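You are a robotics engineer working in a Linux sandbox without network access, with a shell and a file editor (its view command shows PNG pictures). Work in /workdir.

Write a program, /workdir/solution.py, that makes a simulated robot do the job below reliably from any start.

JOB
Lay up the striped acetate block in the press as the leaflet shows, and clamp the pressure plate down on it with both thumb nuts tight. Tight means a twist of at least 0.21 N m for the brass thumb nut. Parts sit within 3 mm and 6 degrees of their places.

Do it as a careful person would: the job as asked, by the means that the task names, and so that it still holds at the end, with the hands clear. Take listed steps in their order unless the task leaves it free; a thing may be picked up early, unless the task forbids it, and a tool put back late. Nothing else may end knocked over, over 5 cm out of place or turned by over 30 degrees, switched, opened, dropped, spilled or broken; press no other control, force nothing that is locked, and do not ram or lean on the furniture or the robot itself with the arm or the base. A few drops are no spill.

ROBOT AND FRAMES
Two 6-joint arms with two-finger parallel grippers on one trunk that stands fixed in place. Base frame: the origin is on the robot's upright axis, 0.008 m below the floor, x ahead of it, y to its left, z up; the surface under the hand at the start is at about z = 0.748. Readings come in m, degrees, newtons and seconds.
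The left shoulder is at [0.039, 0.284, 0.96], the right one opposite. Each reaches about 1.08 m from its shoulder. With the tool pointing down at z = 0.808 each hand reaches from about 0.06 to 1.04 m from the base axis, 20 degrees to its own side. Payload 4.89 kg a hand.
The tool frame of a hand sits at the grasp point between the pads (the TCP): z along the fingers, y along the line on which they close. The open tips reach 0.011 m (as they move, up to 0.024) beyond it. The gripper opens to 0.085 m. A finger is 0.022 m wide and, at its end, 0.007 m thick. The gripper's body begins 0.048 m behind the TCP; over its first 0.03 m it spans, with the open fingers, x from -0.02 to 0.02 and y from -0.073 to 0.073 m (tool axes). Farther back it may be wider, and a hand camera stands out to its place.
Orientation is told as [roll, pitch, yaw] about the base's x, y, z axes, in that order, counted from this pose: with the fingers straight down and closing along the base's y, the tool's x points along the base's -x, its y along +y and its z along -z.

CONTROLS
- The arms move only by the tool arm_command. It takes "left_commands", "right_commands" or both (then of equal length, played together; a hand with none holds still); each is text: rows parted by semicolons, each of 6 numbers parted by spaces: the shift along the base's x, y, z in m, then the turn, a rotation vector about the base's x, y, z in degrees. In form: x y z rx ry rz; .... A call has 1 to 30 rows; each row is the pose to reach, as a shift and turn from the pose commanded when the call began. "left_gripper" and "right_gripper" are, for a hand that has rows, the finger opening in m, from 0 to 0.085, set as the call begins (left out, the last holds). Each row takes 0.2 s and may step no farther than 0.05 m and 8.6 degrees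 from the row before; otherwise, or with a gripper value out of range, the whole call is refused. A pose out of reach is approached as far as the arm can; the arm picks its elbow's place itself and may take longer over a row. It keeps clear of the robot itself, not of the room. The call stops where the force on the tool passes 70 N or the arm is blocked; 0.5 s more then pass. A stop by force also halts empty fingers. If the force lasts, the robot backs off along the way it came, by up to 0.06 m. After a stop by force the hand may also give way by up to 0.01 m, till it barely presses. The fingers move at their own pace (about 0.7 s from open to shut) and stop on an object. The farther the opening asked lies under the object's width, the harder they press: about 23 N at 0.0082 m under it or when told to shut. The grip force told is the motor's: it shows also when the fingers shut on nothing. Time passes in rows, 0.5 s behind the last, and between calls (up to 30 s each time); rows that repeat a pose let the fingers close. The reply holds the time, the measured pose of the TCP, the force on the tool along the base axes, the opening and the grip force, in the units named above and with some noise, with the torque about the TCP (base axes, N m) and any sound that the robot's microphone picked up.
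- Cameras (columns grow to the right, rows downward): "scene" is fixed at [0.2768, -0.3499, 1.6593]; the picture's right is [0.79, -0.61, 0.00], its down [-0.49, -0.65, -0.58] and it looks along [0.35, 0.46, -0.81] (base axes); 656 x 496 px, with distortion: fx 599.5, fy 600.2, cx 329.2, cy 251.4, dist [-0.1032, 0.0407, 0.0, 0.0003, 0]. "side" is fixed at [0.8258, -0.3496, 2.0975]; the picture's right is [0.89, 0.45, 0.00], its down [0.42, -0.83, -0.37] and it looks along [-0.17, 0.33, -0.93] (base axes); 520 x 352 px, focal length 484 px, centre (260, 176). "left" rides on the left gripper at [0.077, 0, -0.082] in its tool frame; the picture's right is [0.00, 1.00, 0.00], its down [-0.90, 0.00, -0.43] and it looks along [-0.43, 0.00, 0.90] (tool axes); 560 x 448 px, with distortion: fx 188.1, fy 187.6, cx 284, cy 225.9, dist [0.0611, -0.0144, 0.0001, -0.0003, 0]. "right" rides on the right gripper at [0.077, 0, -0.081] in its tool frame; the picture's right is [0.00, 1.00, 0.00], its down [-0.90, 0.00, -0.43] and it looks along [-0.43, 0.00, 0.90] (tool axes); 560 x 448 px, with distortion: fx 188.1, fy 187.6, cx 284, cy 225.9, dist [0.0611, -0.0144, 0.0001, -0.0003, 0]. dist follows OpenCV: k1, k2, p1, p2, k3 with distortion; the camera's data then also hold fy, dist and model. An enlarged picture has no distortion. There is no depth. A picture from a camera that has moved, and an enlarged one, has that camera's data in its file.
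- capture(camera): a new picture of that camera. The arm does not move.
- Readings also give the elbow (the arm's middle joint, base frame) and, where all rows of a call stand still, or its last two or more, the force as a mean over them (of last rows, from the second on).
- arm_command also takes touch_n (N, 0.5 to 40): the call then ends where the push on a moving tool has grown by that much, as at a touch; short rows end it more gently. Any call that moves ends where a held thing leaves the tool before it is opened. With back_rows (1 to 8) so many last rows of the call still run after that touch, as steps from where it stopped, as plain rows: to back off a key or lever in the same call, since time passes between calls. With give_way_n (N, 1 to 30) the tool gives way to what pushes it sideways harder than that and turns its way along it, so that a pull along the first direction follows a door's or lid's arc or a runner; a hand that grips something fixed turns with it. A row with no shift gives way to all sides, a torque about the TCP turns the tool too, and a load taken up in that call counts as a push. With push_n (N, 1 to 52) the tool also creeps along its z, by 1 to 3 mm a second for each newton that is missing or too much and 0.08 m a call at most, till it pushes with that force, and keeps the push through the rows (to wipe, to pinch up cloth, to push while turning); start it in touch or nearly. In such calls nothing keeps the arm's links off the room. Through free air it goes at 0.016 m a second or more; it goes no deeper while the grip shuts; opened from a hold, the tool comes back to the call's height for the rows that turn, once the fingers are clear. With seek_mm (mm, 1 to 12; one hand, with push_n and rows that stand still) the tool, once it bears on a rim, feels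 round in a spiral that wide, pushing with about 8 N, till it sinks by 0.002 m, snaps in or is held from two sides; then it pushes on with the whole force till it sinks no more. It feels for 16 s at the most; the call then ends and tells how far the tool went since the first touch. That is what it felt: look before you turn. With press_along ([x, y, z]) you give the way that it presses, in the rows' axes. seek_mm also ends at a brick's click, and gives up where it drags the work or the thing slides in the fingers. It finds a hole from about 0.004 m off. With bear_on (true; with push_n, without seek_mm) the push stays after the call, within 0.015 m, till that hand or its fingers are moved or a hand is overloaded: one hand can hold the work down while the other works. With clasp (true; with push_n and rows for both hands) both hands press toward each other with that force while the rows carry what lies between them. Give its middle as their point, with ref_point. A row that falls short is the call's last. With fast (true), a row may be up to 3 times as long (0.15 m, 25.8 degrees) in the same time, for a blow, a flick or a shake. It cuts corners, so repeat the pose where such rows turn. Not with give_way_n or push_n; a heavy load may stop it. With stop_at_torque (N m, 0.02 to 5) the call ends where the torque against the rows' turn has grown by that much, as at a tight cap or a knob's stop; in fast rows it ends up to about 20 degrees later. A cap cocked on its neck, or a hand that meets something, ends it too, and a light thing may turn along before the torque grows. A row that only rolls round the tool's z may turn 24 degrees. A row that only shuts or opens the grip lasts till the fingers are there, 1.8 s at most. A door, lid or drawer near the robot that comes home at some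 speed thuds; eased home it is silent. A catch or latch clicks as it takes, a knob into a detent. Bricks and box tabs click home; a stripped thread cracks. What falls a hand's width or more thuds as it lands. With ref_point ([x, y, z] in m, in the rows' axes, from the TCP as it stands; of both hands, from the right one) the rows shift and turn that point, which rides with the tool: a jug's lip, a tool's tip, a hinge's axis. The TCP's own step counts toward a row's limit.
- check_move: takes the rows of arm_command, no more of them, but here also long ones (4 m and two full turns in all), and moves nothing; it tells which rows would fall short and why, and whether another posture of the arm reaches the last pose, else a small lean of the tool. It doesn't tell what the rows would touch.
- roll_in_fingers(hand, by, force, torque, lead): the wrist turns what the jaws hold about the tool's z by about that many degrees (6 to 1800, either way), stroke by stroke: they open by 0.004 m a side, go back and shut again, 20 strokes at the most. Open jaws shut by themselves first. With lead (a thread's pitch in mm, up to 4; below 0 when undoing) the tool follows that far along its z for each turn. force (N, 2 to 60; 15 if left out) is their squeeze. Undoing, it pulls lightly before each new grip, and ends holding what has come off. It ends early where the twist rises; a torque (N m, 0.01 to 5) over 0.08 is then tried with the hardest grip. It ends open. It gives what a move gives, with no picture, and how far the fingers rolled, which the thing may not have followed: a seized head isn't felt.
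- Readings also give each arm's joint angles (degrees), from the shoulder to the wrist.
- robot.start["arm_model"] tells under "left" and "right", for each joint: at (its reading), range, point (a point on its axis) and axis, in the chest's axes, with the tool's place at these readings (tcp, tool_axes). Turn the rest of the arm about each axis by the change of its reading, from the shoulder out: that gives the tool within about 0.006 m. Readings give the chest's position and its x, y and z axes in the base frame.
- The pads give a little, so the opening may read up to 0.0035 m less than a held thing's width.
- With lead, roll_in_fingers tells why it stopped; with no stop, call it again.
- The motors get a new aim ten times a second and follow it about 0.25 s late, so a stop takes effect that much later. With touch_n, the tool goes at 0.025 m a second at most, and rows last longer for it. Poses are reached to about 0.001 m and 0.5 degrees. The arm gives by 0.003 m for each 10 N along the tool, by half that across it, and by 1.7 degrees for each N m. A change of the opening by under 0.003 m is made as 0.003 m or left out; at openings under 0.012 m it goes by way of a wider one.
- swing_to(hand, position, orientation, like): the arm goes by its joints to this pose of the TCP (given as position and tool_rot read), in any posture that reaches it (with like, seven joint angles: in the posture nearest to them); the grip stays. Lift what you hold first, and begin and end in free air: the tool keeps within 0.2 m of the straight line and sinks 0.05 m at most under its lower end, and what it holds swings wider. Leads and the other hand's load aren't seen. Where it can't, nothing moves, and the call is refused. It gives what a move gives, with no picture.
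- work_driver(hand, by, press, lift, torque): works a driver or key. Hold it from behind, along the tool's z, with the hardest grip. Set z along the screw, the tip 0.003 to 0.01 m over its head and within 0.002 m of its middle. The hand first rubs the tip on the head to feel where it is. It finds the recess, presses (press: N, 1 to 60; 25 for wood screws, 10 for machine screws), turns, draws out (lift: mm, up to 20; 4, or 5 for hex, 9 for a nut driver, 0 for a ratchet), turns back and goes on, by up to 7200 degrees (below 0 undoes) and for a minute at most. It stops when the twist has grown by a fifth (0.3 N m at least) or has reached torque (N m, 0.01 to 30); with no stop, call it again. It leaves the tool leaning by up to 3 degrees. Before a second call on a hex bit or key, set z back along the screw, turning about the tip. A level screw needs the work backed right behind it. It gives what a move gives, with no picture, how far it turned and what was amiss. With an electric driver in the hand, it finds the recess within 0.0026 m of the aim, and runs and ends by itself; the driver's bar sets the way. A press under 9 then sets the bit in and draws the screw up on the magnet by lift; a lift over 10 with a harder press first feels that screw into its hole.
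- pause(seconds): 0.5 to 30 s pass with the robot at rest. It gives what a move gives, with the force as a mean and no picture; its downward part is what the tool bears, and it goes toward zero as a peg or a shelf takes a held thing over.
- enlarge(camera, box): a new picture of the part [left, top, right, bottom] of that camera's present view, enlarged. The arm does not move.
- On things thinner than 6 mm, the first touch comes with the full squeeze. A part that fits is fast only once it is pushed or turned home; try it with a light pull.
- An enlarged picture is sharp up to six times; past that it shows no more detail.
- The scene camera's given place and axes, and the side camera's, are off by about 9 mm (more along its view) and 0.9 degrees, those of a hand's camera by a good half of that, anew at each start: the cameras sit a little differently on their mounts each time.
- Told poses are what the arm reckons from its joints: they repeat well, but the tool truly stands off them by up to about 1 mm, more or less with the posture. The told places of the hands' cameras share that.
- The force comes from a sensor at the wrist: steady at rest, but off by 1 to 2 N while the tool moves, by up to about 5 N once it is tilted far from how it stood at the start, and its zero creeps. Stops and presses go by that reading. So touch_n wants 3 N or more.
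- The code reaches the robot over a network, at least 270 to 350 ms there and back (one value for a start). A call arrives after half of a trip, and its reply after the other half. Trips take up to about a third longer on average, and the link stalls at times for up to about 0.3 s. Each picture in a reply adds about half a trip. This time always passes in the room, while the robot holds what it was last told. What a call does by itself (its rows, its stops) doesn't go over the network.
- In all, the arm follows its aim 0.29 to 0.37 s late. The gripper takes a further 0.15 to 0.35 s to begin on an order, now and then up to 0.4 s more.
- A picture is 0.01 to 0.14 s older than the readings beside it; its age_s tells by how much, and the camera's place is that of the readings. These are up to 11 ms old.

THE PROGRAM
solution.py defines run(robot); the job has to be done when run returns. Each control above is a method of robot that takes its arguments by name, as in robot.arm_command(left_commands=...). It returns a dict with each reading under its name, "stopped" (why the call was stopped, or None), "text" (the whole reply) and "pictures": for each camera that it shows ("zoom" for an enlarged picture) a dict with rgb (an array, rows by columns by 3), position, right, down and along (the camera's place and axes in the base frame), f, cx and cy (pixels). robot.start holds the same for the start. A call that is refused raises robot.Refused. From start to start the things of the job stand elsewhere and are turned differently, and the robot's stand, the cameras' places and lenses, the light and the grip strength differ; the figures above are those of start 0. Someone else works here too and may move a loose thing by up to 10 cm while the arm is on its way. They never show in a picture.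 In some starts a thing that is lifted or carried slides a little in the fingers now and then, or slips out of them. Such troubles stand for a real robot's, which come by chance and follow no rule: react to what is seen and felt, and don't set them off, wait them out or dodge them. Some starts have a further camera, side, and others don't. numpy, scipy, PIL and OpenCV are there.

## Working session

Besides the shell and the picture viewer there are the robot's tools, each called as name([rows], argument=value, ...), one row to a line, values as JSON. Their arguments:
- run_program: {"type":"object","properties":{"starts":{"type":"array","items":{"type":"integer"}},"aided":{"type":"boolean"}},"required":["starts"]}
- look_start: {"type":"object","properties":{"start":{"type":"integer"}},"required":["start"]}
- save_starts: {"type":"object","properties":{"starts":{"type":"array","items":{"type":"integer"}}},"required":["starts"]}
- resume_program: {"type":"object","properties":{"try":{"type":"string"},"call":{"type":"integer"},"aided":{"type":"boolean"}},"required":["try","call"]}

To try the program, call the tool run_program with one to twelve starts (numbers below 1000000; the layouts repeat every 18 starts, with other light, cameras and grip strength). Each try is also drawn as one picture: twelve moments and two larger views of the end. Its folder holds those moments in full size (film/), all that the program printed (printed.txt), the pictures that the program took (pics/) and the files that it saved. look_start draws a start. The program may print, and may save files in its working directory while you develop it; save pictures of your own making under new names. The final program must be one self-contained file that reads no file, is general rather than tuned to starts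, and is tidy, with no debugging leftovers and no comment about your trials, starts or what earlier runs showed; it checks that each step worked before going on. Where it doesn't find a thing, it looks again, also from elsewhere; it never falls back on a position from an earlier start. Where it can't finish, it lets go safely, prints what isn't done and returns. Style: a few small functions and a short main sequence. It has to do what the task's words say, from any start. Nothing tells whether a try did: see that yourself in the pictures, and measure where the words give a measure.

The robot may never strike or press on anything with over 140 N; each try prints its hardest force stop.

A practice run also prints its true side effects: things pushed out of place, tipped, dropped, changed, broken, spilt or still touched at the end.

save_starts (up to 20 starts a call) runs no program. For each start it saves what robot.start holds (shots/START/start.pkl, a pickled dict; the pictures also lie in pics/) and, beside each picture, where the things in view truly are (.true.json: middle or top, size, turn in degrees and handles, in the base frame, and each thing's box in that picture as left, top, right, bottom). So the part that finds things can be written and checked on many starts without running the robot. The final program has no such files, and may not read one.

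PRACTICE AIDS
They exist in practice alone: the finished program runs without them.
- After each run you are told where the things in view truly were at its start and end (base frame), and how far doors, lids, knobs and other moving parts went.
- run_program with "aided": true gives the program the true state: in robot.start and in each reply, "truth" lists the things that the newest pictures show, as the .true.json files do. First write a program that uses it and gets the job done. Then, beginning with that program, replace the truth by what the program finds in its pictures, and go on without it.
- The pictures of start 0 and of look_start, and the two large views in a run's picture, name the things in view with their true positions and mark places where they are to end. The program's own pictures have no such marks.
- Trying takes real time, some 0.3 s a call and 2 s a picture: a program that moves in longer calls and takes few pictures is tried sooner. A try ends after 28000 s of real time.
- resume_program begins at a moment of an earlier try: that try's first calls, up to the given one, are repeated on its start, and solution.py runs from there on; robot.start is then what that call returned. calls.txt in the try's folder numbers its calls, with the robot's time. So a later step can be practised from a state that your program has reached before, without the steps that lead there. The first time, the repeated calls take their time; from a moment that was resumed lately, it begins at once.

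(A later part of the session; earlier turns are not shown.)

View /workdir/runs/052_start235/film.png

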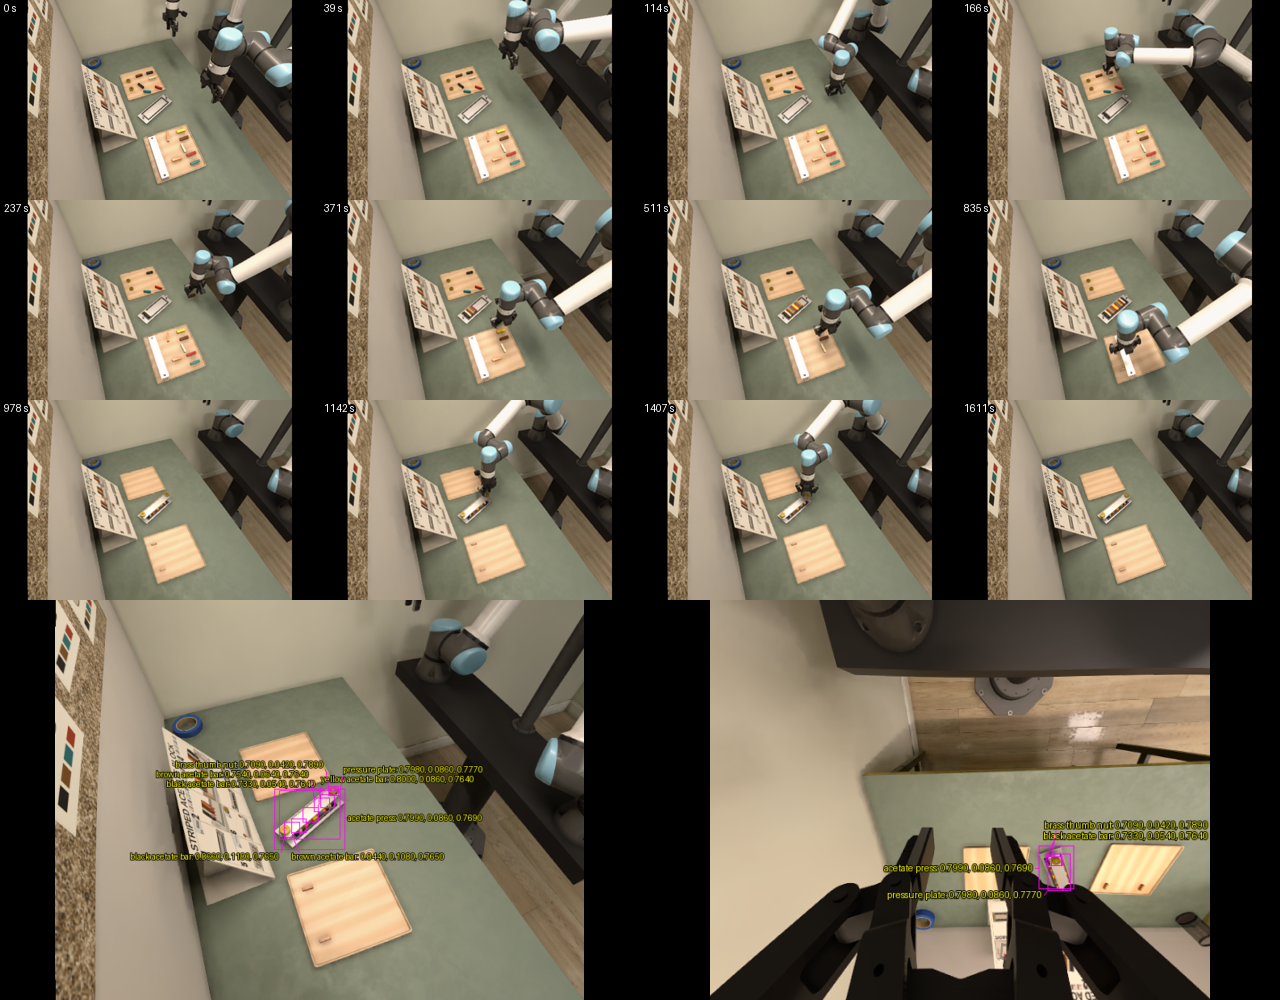

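run_program(starts=[236,237,238,239,240,241])

```text
start 236: the program ran to its end; ended at 1130 s after 608 calls; force stops 0; side effects: none; picture: runs/053_start236/film.png
truly, at the start (base frame, m): acetate press middle [0.741, -0.03, 0.762], turned 33.0 degrees; black acetate bar middle [0.604, -0.377, 0.749], turned -98.0 degrees; cream acetate bar middle [0.691, 0.209, 0.749], turned -118.0 degrees; brown acetate bar middle [0.683, -0.386, 0.749], turned -94.0 degrees; orange acetate bar middle [0.751, 0.264, 0.749], turned -98.0 degrees; teal acetate bar middle [0.676, 0.318, 0.749], turned -96.0 degrees; red acetate bar middle [0.755, -0.232, 0.749], turned -109.0 degrees; yellow acetate bar middle [0.658, 0.135, 0.749], turned -98.0 degrees; red acetate bar middle [0.672, 0.272, 0.749], turned -96.0 degrees; teal acetate bar middle [0.673, -0.238, 0.749], turned 56.0 degrees; orange acetate bar middle [0.764, 0.201, 0.749], turned 125.0 degrees; brown acetate bar middle [0.751, 0.129, 0.749], turned 122.0 degrees; cream acetate bar middle [0.595, -0.277, 0.749], turned -19.0 degrees; black acetate bar middle [0.587, -0.154, 0.744], turned -4.0 degrees; pressure plate middle [0.831, 0.209, 0.754], turned -96.0 degrees; brass thumb nut middle [0.779, -0.295, 0.748], turned -96.0 degrees
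truly, at the end (base frame, m): acetate press middle [0.741, -0.03, 0.762], turned 33.0 degrees; black acetate bar middle [0.804, 0.011, 0.758], turned -147.0 degrees; cream acetate bar middle [0.794, 0.004, 0.758], turned -147.0 degrees; brown acetate bar middle [0.783, -0.002, 0.758], turned -147.0 degrees; orange acetate bar middle [0.711, -0.05, 0.758], turned -147.0 degrees; teal acetate bar middle [0.763, -0.016, 0.758], turned -147.0 degrees; red acetate bar middle [0.754, -0.022, 0.758], turned -147.0 degrees; yellow acetate bar middle [0.742, -0.029, 0.758], turned -147.0 degrees; red acetate bar middle [0.73, -0.037, 0.758], turned -147.0 degrees; teal acetate bar middle [0.72, -0.044, 0.758], turned 33.0 degrees; orange acetate bar middle [0.773, -0.009, 0.758], turned -147.0 degrees; brown acetate bar middle [0.7, -0.057, 0.758], turned -147.0 degrees; cream acetate bar middle [0.69, -0.064, 0.758], turned 33.0 degrees; black acetate bar middle [0.68, -0.07, 0.758], turned 33.0 degrees; pressure plate middle [0.741, -0.03, 0.771], turned -147.0 degrees; brass thumb nut middle [0.825, 0.025, 0.783], turned -35.0 degrees
The block is laid up and clamped; the nuts bore 0.30 and 0.32 N m.

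start 237: the program ran to its end; ended at 1359 s after 665 calls; force stops 0; side effects: none; picture: runs/053_start237/film.png
truly, at the start (base frame, m): acetate press middle [0.685, 0.106, 0.773], turned -40.0 degrees; black acetate bar middle [0.581, -0.209, 0.76], turned -96.0 degrees; cream acetate bar middle [0.596, 0.391, 0.76], turned -91.0 degrees; brown acetate bar middle [0.661, -0.214, 0.76], turned -92.0 degrees; orange acetate bar middle [0.677, 0.435, 0.76], turned -93.0 degrees; teal acetate bar middle [0.598, 0.482, 0.76], turned -91.0 degrees; red acetate bar middle [0.571, -0.054, 0.76], turned -71.0 degrees; yellow acetate bar middle [0.686, 0.29, 0.76], turned -128.0 degrees; red acetate bar middle [0.597, 0.437, 0.76], turned -91.0 degrees; teal acetate bar middle [0.668, -0.094, 0.76], turned -92.0 degrees; orange acetate bar middle [0.665, 0.386, 0.76], turned 94.0 degrees; brown acetate bar middle [0.596, 0.345, 0.76], turned -91.0 degrees; cream acetate bar middle [0.669, -0.056, 0.76], turned -124.0 degrees; black acetate bar middle [0.645, -0.143, 0.76], turned 161.0 degrees; pressure plate middle [0.761, 0.388, 0.765], turned -91.0 degrees; brass thumb nut middle [0.752, -0.119, 0.758], turned -94.0 degrees
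truly, at the end (base frame, m): acetate press middle [0.685, 0.106, 0.773], turned -40.0 degrees; black acetate bar middle [0.743, 0.058, 0.769], turned 140.0 degrees; cream acetate bar middle [0.733, 0.065, 0.769], turned 140.0 degrees; brown acetate bar middle [0.724, 0.073, 0.769], turned 140.0 degrees; orange acetate bar middle [0.714, 0.081, 0.769], turned 140.0 degrees; teal acetate bar middle [0.666, 0.121, 0.769], turned 140.0 degrees; red acetate bar middle [0.696, 0.096, 0.769], turned -40.0 degrees; yellow acetate bar middle [0.686, 0.105, 0.769], turned 140.0 degrees; red acetate bar middle [0.675, 0.114, 0.769], turned 140.0 degrees; teal acetate bar middle [0.705, 0.088, 0.769], turned 140.0 degrees; orange acetate bar middle [0.657, 0.129, 0.769], turned 140.0 degrees; brown acetate bar middle [0.648, 0.138, 0.769], turned 140.0 degrees; cream acetate bar middle [0.638, 0.145, 0.769], turned 140.0 degrees; black acetate bar middle [0.628, 0.154, 0.769], turned 140.0 degrees; pressure plate middle [0.686, 0.106, 0.782], turned 140.0 degrees; brass thumb nut middle [0.608, 0.17, 0.793], turned 113.0 degrees
Mishap: the right arm did not arrive (stopped in row 5 (right hand): the held thing left the tool; the commanded pose is now the measured one).
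Mishap: the right arm did not arrive (stopped in row 7 (right hand): the held thing left the tool; the commanded pose is now the measured one).
The block is laid up and clamped; the nuts bore 0.31 and 0.34 N m.

start 238: the program ran to its end; ended at 1464 s after 717 calls; force stops 0; side effects: none; picture: runs/053_start238/film.png
truly, at the start (base frame, m): acetate press middle [0.782, -0.033, 0.776], turned -20.0 degrees; black acetate bar middle [0.728, -0.378, 0.763], turned -97.0 degrees; cream acetate bar middle [0.787, 0.219, 0.763], turned -97.0 degrees; brown acetate bar middle [0.808, -0.385, 0.763], turned -93.0 degrees; orange acetate bar middle [0.872, 0.254, 0.763], turned -99.0 degrees; teal acetate bar middle [0.799, 0.31, 0.763], turned -97.0 degrees; red acetate bar middle [0.78, -0.322, 0.763], turned 124.0 degrees; yellow acetate bar middle [0.79, 0.164, 0.763], turned 126.0 degrees; red acetate bar middle [0.793, 0.264, 0.763], turned -97.0 degrees; teal acetate bar middle [0.844, -0.163, 0.758], turned 117.0 degrees; orange acetate bar middle [0.859, 0.095, 0.763], turned 80.0 degrees; brown acetate bar middle [0.858, 0.212, 0.763], turned -83.0 degrees; cream acetate bar middle [0.801, -0.238, 0.763], turned -159.0 degrees; black acetate bar middle [0.855, -0.334, 0.763], turned -18.0 degrees; pressure plate middle [0.951, 0.198, 0.768], turned -97.0 degrees; brass thumb nut middle [0.902, -0.293, 0.761], turned -95.0 degrees
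truly, at the end (base frame, m): acetate press middle [0.783, -0.033, 0.776], turned -20.0 degrees; black acetate bar middle [0.853, -0.059, 0.772], turned 160.0 degrees; cream acetate bar middle [0.842, -0.054, 0.772], turned 160.0 degrees; brown acetate bar middle [0.737, -0.016, 0.772], turned 160.0 degrees; orange acetate bar middle [0.818, -0.046, 0.772], turned 160.0 degrees; teal acetate bar middle [0.76, -0.024, 0.772], turned 160.0 degrees; red acetate bar middle [0.77, -0.028, 0.772], turned 160.0 degrees; yellow acetate bar middle [0.783, -0.034, 0.772], turned 160.0 degrees; red acetate bar middle [0.797, -0.038, 0.772], turned 160.0 degrees; teal acetate bar middle [0.808, -0.042, 0.772], turned 160.0 degrees; orange acetate bar middle [0.749, -0.021, 0.772], turned -20.0 degrees; brown acetate bar middle [0.831, -0.05, 0.772], turned -20.0 degrees; cream acetate bar middle [0.725, -0.012, 0.772], turned 160.0 degrees; black acetate bar middle [0.713, -0.007, 0.772], turned -20.0 degrees; pressure plate middle [0.783, -0.033, 0.785], turned 160.0 degrees; brass thumb nut middle [0.689, 0.001, 0.796], turned 171.0 degrees
Mishap: the right arm did not arrive (stopped in row 5 (right hand): the held thing left the tool; the commanded pose is now the measured one).
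The block is laid up and clamped; the nuts bore 0.26 and 0.30 N m.

start 239: the program ran to its end; ended at 1280 s after 666 calls; force stops 0; side effects: none; picture: runs/053_start239/film.png
truly, at the start (base frame, m): acetate press middle [0.783, 0.156, 0.771], turned -81.0 degrees; black acetate bar middle [0.776, -0.185, 0.758], turned -86.0 degrees; cream acetate bar middle [0.684, 0.251, 0.753], turned 105.0 degrees; brown acetate bar middle [0.856, -0.176, 0.758], turned -82.0 degrees; orange acetate bar middle [0.78, 0.472, 0.758], turned -89.0 degrees; teal acetate bar middle [0.697, 0.513, 0.758], turned -87.0 degrees; red acetate bar middle [0.802, -0.047, 0.758], turned -86.0 degrees; yellow acetate bar middle [0.708, 0.329, 0.758], turned -89.0 degrees; red acetate bar middle [0.7, 0.467, 0.758], turned -87.0 degrees; teal acetate bar middle [0.874, -0.058, 0.758], turned -70.0 degrees; orange acetate bar middle [0.777, 0.354, 0.758], turned -104.0 degrees; brown acetate bar middle [0.867, 0.262, 0.753], turned 32.0 degrees; cream acetate bar middle [0.734, -0.118, 0.758], turned -167.0 degrees; black acetate bar middle [0.866, -0.11, 0.758], turned -113.0 degrees; pressure plate middle [0.867, 0.431, 0.763], turned -87.0 degrees; brass thumb nut middle [0.93, -0.068, 0.757], turned -84.0 degrees
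truly, at the end (base frame, m): acetate press middle [0.783, 0.156, 0.771], turned -81.0 degrees; black acetate bar middle [0.794, 0.082, 0.767], turned -81.0 degrees; cream acetate bar middle [0.793, 0.094, 0.767], turned 99.0 degrees; brown acetate bar middle [0.791, 0.106, 0.767], turned -81.0 degrees; orange acetate bar middle [0.789, 0.119, 0.767], turned -81.0 degrees; teal acetate bar middle [0.787, 0.13, 0.767], turned -81.0 degrees; red acetate bar middle [0.785, 0.142, 0.767], turned -81.0 degrees; yellow acetate bar middle [0.783, 0.156, 0.767], turned -81.0 degrees; red acetate bar middle [0.781, 0.169, 0.767], turned -81.0 degrees; teal acetate bar middle [0.779, 0.181, 0.767], turned -81.0 degrees; orange acetate bar middle [0.778, 0.192, 0.767], turned 99.0 degrees; brown acetate bar middle [0.776, 0.205, 0.767], turned -81.0 degrees; cream acetate bar middle [0.773, 0.217, 0.767], turned 98.0 degrees; black acetate bar middle [0.771, 0.23, 0.767], turned 99.0 degrees; pressure plate middle [0.782, 0.156, 0.78], turned -81.0 degrees; brass thumb nut middle [0.798, 0.058, 0.792], turned 134.0 degrees
The block is laid up and clamped; the nuts bore 0.33 and 0.30 N m.

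start 240: the program ran to its end; ended at 1384 s after 688 calls; force stops 0; side effects: none; picture: runs/053_start240/film.png
truly, at the start (base frame, m): acetate press middle [0.828, 0.115, 0.76], turned 127.0 degrees; black acetate bar middle [0.734, -0.235, 0.747], turned -90.0 degrees; cream acetate bar middle [0.781, 0.302, 0.747], turned 98.0 degrees; brown acetate bar middle [0.814, -0.233, 0.747], turned -86.0 degrees; orange acetate bar middle [0.793, 0.423, 0.747], turned -89.0 degrees; teal acetate bar middle [0.711, 0.465, 0.747], turned -87.0 degrees; red acetate bar middle [0.81, -0.076, 0.747], turned -115.0 degrees; yellow acetate bar middle [0.708, 0.3, 0.747], turned -165.0 degrees; red acetate bar middle [0.713, 0.419, 0.747], turned -87.0 degrees; teal acetate bar middle [0.81, -0.113, 0.747], turned -86.0 degrees; orange acetate bar middle [0.797, 0.331, 0.747], turned -89.0 degrees; brown acetate bar middle [0.804, 0.384, 0.747], turned 85.0 degrees; cream acetate bar middle [0.768, -0.155, 0.747], turned 53.0 degrees; black acetate bar middle [0.822, -0.17, 0.747], turned -18.0 degrees; pressure plate middle [0.88, 0.381, 0.752], turned -87.0 degrees; brass thumb nut middle [0.896, -0.13, 0.746], turned -88.0 degrees
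truly, at the end (base frame, m): acetate press middle [0.828, 0.114, 0.76], turned 127.0 degrees; black acetate bar middle [0.873, 0.055, 0.756], turned -53.0 degrees; cream acetate bar middle [0.791, 0.163, 0.756], turned 127.0 degrees; brown acetate bar middle [0.798, 0.153, 0.756], turned -53.0 degrees; orange acetate bar middle [0.806, 0.143, 0.756], turned -53.0 degrees; teal acetate bar middle [0.813, 0.134, 0.756], turned -53.0 degrees; red acetate bar middle [0.837, 0.102, 0.756], turned 127.0 degrees; yellow acetate bar middle [0.828, 0.113, 0.756], turned 127.0 degrees; red acetate bar middle [0.82, 0.125, 0.756], turned -53.0 degrees; teal acetate bar middle [0.844, 0.093, 0.756], turned -53.0 degrees; orange acetate bar middle [0.851, 0.084, 0.756], turned -53.0 degrees; brown acetate bar middle [0.859, 0.074, 0.756], turned -53.0 degrees; cream acetate bar middle [0.866, 0.064, 0.756], turned -53.0 degrees; black acetate bar middle [0.783, 0.174, 0.756], turned -53.0 degrees; pressure plate middle [0.828, 0.115, 0.769], turned -53.0 degrees; brass thumb nut middle [0.768, 0.194, 0.781], turned 180.0 degrees
The block is laid up and clamped; the nuts bore 0.47 and 0.31 N m.

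start 241: the program ran to its end; ended at 1220 s after 611 calls; force stops 0; side effects: none; picture: runs/053_start241/film.png
truly, at the start (base frame, m): acetate press middle [0.677, 0.068, 0.764], turned -91.0 degrees; black acetate bar middle [0.612, -0.275, 0.751], turned -93.0 degrees; cream acetate bar middle [0.725, 0.322, 0.751], turned 97.0 degrees; brown acetate bar middle [0.692, -0.277, 0.751], turned -89.0 degrees; orange acetate bar middle [0.718, 0.367, 0.751], turned -94.0 degrees; teal acetate bar middle [0.64, 0.417, 0.751], turned -92.0 degrees; red acetate bar middle [0.619, -0.192, 0.751], turned 152.0 degrees; yellow acetate bar middle [0.615, 0.231, 0.751], turned 118.0 degrees; red acetate bar middle [0.638, 0.371, 0.751], turned -92.0 degrees; teal acetate bar middle [0.725, -0.111, 0.751], turned -76.0 degrees; orange acetate bar middle [0.7, 0.246, 0.751], turned -29.0 degrees; brown acetate bar middle [0.634, 0.279, 0.751], turned -92.0 degrees; cream acetate bar middle [0.753, -0.053, 0.746], turned 136.0 degrees; black acetate bar middle [0.693, -0.217, 0.751], turned -93.0 degrees; pressure plate middle [0.801, 0.318, 0.756], turned -92.0 degrees; brass thumb nut middle [0.779, -0.178, 0.749], turned -91.0 degrees
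truly, at the end (base frame, m): acetate press middle [0.677, 0.068, 0.764], turned -91.0 degrees; black acetate bar middle [0.678, 0.142, 0.759], turned 89.0 degrees; cream acetate bar middle [0.676, 0.005, 0.76], turned 89.0 degrees; brown acetate bar middle [0.676, 0.017, 0.76], turned -91.0 degrees; orange acetate bar middle [0.677, 0.104, 0.759], turned 89.0 degrees; teal acetate bar middle [0.677, 0.092, 0.759], turned 89.0 degrees; red acetate bar middle [0.677, 0.081, 0.759], turned 89.0 degrees; yellow acetate bar middle [0.676, 0.067, 0.759], turned 89.0 degrees; red acetate bar middle [0.676, 0.053, 0.759], turned 89.0 degrees; teal acetate bar middle [0.677, 0.041, 0.759], turned -91.0 degrees; orange acetate bar middle [0.677, 0.03, 0.76], turned -91.0 degrees; brown acetate bar middle [0.677, 0.117, 0.759], turned 89.0 degrees; cream acetate bar middle [0.677, 0.129, 0.759], turned 89.0 degrees; black acetate bar middle [0.677, -0.007, 0.76], turned 89.0 degrees; pressure plate middle [0.677, 0.068, 0.772], turned 90.0 degrees; brass thumb nut middle [0.678, 0.168, 0.784], turned 102.0 degrees
The block is laid up and clamped; the nuts bore 0.41 and 0.31 N m.
```

```bash
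cd /workdir && cat > /tmp/chk53.py <<'E'
import numpy as np
D={
236:((0.741,-0.03,33),"black .804 .011;cream .794 .004;brown .783 -.002;orange .711 -.05;teal .763 -.016;red .754 -.022;yellow .742 -.029;red .73 -.037;teal .72 -.044;orange .773 -.009;brown .7 -.057;cream .69 -.064;black .68 -.07"),
237:((0.685,0.106,-40),"black .743 .058;cream .733 .065;brown .724 .073;orange .714 .081;teal .666 .121;red .696 .096;yellow .686 .105;red .675 .114;teal .705 .088;orange .657 .129;brown .648 .138;cream .638 .145;black .628 .154"),
238:((0.783,-0.033,-20),"black .853 -.059;cream .842 -.054;brown .737 -.016;orange .818 -.046;teal .76 -.024;red .77 -.028;yellow .783 -.034;red .797 -.038;teal .808 -.042;orange .749 -.021;brown .831 -.05;cream .725 -.012;black .713 -.007"),
239:((0.783,0.156,-81),"black .794 .082;cream .793 .094;brown .791 .106;orange .789 .119;teal .787 .13;red .785 .142;yellow .783 .156;red .781 .169;teal .779 .181;orange .778 .192;brown .776 .205;cream .773 .217;black .771 .23"),
240:((0.828,0.114,127),"black .873 .055;cream .791 .163;brown .798 .153;orange .806 .143;teal .813 .134;red .837 .102;yellow .828 .113;red .82 .125;teal .844 .093;orange .851 .084;brown .859 .074;cream .866 .064;black .783 .174"),
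241:((0.677,0.068,-91),"black .678 .142;cream .676 .005;brown .676 .017;orange .677 .104;teal .677 .092;red .677 .081;yellow .676 .067;red .676 .053;teal .677 .041;orange .677 .03;brown .677 .117;cream .677 .129;black .677 -.007")}
for s,((x,y,a),t) in D.items():
    u=np.array([np.cos(np.radians(a)),np.sin(np.radians(a))]);v=np.array([-u[1],u[0]])
    r=sorted((round(1e3*(np.array([float(p[1])-x,float(p[2])-y])@u),1),p[0],1e3*(np.array([float(p[1])-x,float(p[2])-y])@v)) for p in map(str.split,t.split(';')))
    print(s,' '.join(f"{n}:{d}" for d,n,_ in r),'| max across %.1f'%max(abs(c) for *_,c in r))
E
python3 /tmp/chk53.py; for d in runs/051_* runs/052_* runs/053_*; do echo "== $d"; grep -v '^truly' $d/printed.txt | cut -c1-150; done; cmp solution.py final_051.py && echo same
```

```text
236 black:-72.9 cream:-61.3 brown:-49.1 orange:-36.1 teal:-25.2 red:-13.0 yellow:1.4 red:15.3 teal:26.1 orange:38.3 brown:50.5 cream:63.0 black:75.2 | max across 0.7
237 black:-74.5 cream:-61.1 brown:-48.9 orange:-36.2 teal:-24.2 red:-12.8 yellow:1.4 red:14.9 teal:26.9 orange:38.3 brown:51.1 cream:63.1 black:75.3 | max across 0.9
238 black:-74.7 cream:-61.7 brown:-49.0 orange:-36.1 teal:-24.7 red:-13.9 yellow:0.3 red:14.9 teal:26.6 orange:37.3 brown:50.9 cream:62.6 black:74.7 | max across 0.9
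239 black:-75.0 cream:-61.8 brown:-49.5 orange:-36.3 teal:-25.3 red:-13.2 yellow:0.0 red:14.1 teal:26.3 orange:37.5 brown:50.6 cream:62.8 black:74.8 | max across 0.8
240 black:-74.2 cream:-62.8 brown:-50.6 orange:-37.8 teal:-26.4 red:-15.0 yellow:-0.8 red:13.6 teal:25.0 orange:36.4 brown:49.2 cream:61.4 black:75.0 | max across 0.7
241 black:-74.0 cream:-61.0 brown:-49.0 orange:-36.0 teal:-24.0 red:-13.0 yellow:1.0 red:15.0 teal:27.0 orange:38.0 brown:51.0 cream:63.0 black:75.0 | max across 1.3
== runs/051_start224
Mishap: the fingers missed the thumb nut.
Mishap: the right arm did not arrive (stopped in row 4 (right hand): the held thing left the tool; the commanded pose is now the measured one).
The block is laid up and clamped; the nuts bore 0.32 and 0.31 N m.
== runs/051_start225
The block is laid up and clamped; the nuts bore 0.31 and 0.33 N m.
== runs/051_start226
The block is laid up and clamped; the nuts bore 0.32 and 0.33 N m.
== runs/051_start227
The block is laid up and clamped; the nuts bore 0.32 and 0.31 N m.
== runs/051_start228
The block is laid up and clamped; the nuts bore 0.26 and 0.43 N m.
== runs/051_start229
The block is laid up and clamped; the nuts bore 0.32 and 0.39 N m.
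== runs/052_start230
Mishap: the cream bar is not where it should be.
Mishap: the fingers missed the red bar.
The block is laid up and clamped; the nuts bore 0.29 and 0.28 N m.
== runs/052_start231
The block is laid up and clamped; the nuts bore 0.30 and 0.29 N m.
== runs/052_start232
Mishap: the fingers missed the orange bar.
Mishap: the left arm did not arrive (stopped in row 4 (left hand): the held thing left the tool; the commanded pose is now the measured one).
The block is laid up and clamped; the nuts bore 0.25 and 0.28 N m.
== runs/052_start233
Mishap: the fingers missed the yellow bar.
The block is laid up and clamped; the nuts bore 0.29 and 0.34 N m.
== runs/052_start234
The block is laid up and clamped; the nuts bore 0.31 and 0.37 N m.
== runs/052_start235
Mishap: the left arm did not arrive (stopped in row 5 (left hand): the held thing left the tool; the commanded pose is now the measured one).
Mishap: the left arm did not arrive (stopped in row 2 (left hand): the held thing left the tool; the commanded pose is now the measured one).
The block is laid up and clamped; the nuts bore 0.31 and 0.33 N m.
== runs/053_start236
The block is laid up and clamped; the nuts bore 0.30 and 0.32 N m.
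== runs/053_start237
Mishap: the right arm did not arrive (stopped in row 5 (right hand): the held thing left the tool; the commanded pose is now the measured one).
Mishap: the right arm did not arrive (stopped in row 7 (right hand): the held thing left the tool; the commanded pose is now the measured one).
The block is laid up and clamped; the nuts bore 0.31 and 0.34 N m.
== runs/053_start238
Mishap: the right arm did not arrive (stopped in row 5 (right hand): the held thing left the tool; the commanded pose is now the measured one).
The block is laid up and clamped; the nuts bore 0.26 and 0.30 N m.
== runs/053_start239
The block is laid up and clamped; the nuts bore 0.33 and 0.30 N m.
== runs/053_start240
The block is laid up and clamped; the nuts bore 0.47 and 0.31 N m.
== runs/053_start241
The block is laid up and clamped; the nuts bore 0.41 and 0.31 N m.
same
```

View /workdir/runs/053_start238/film.png

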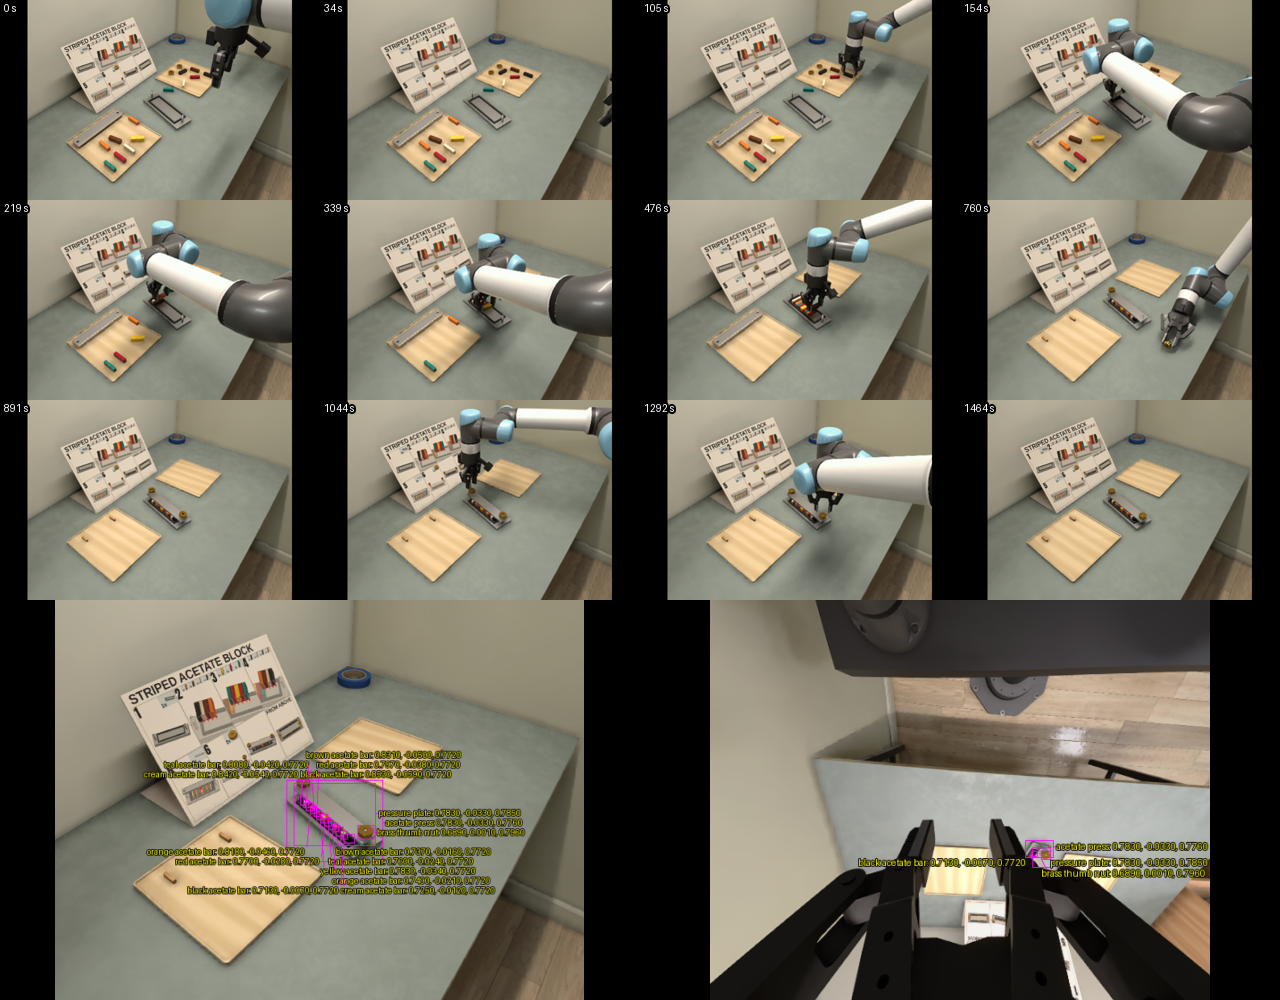

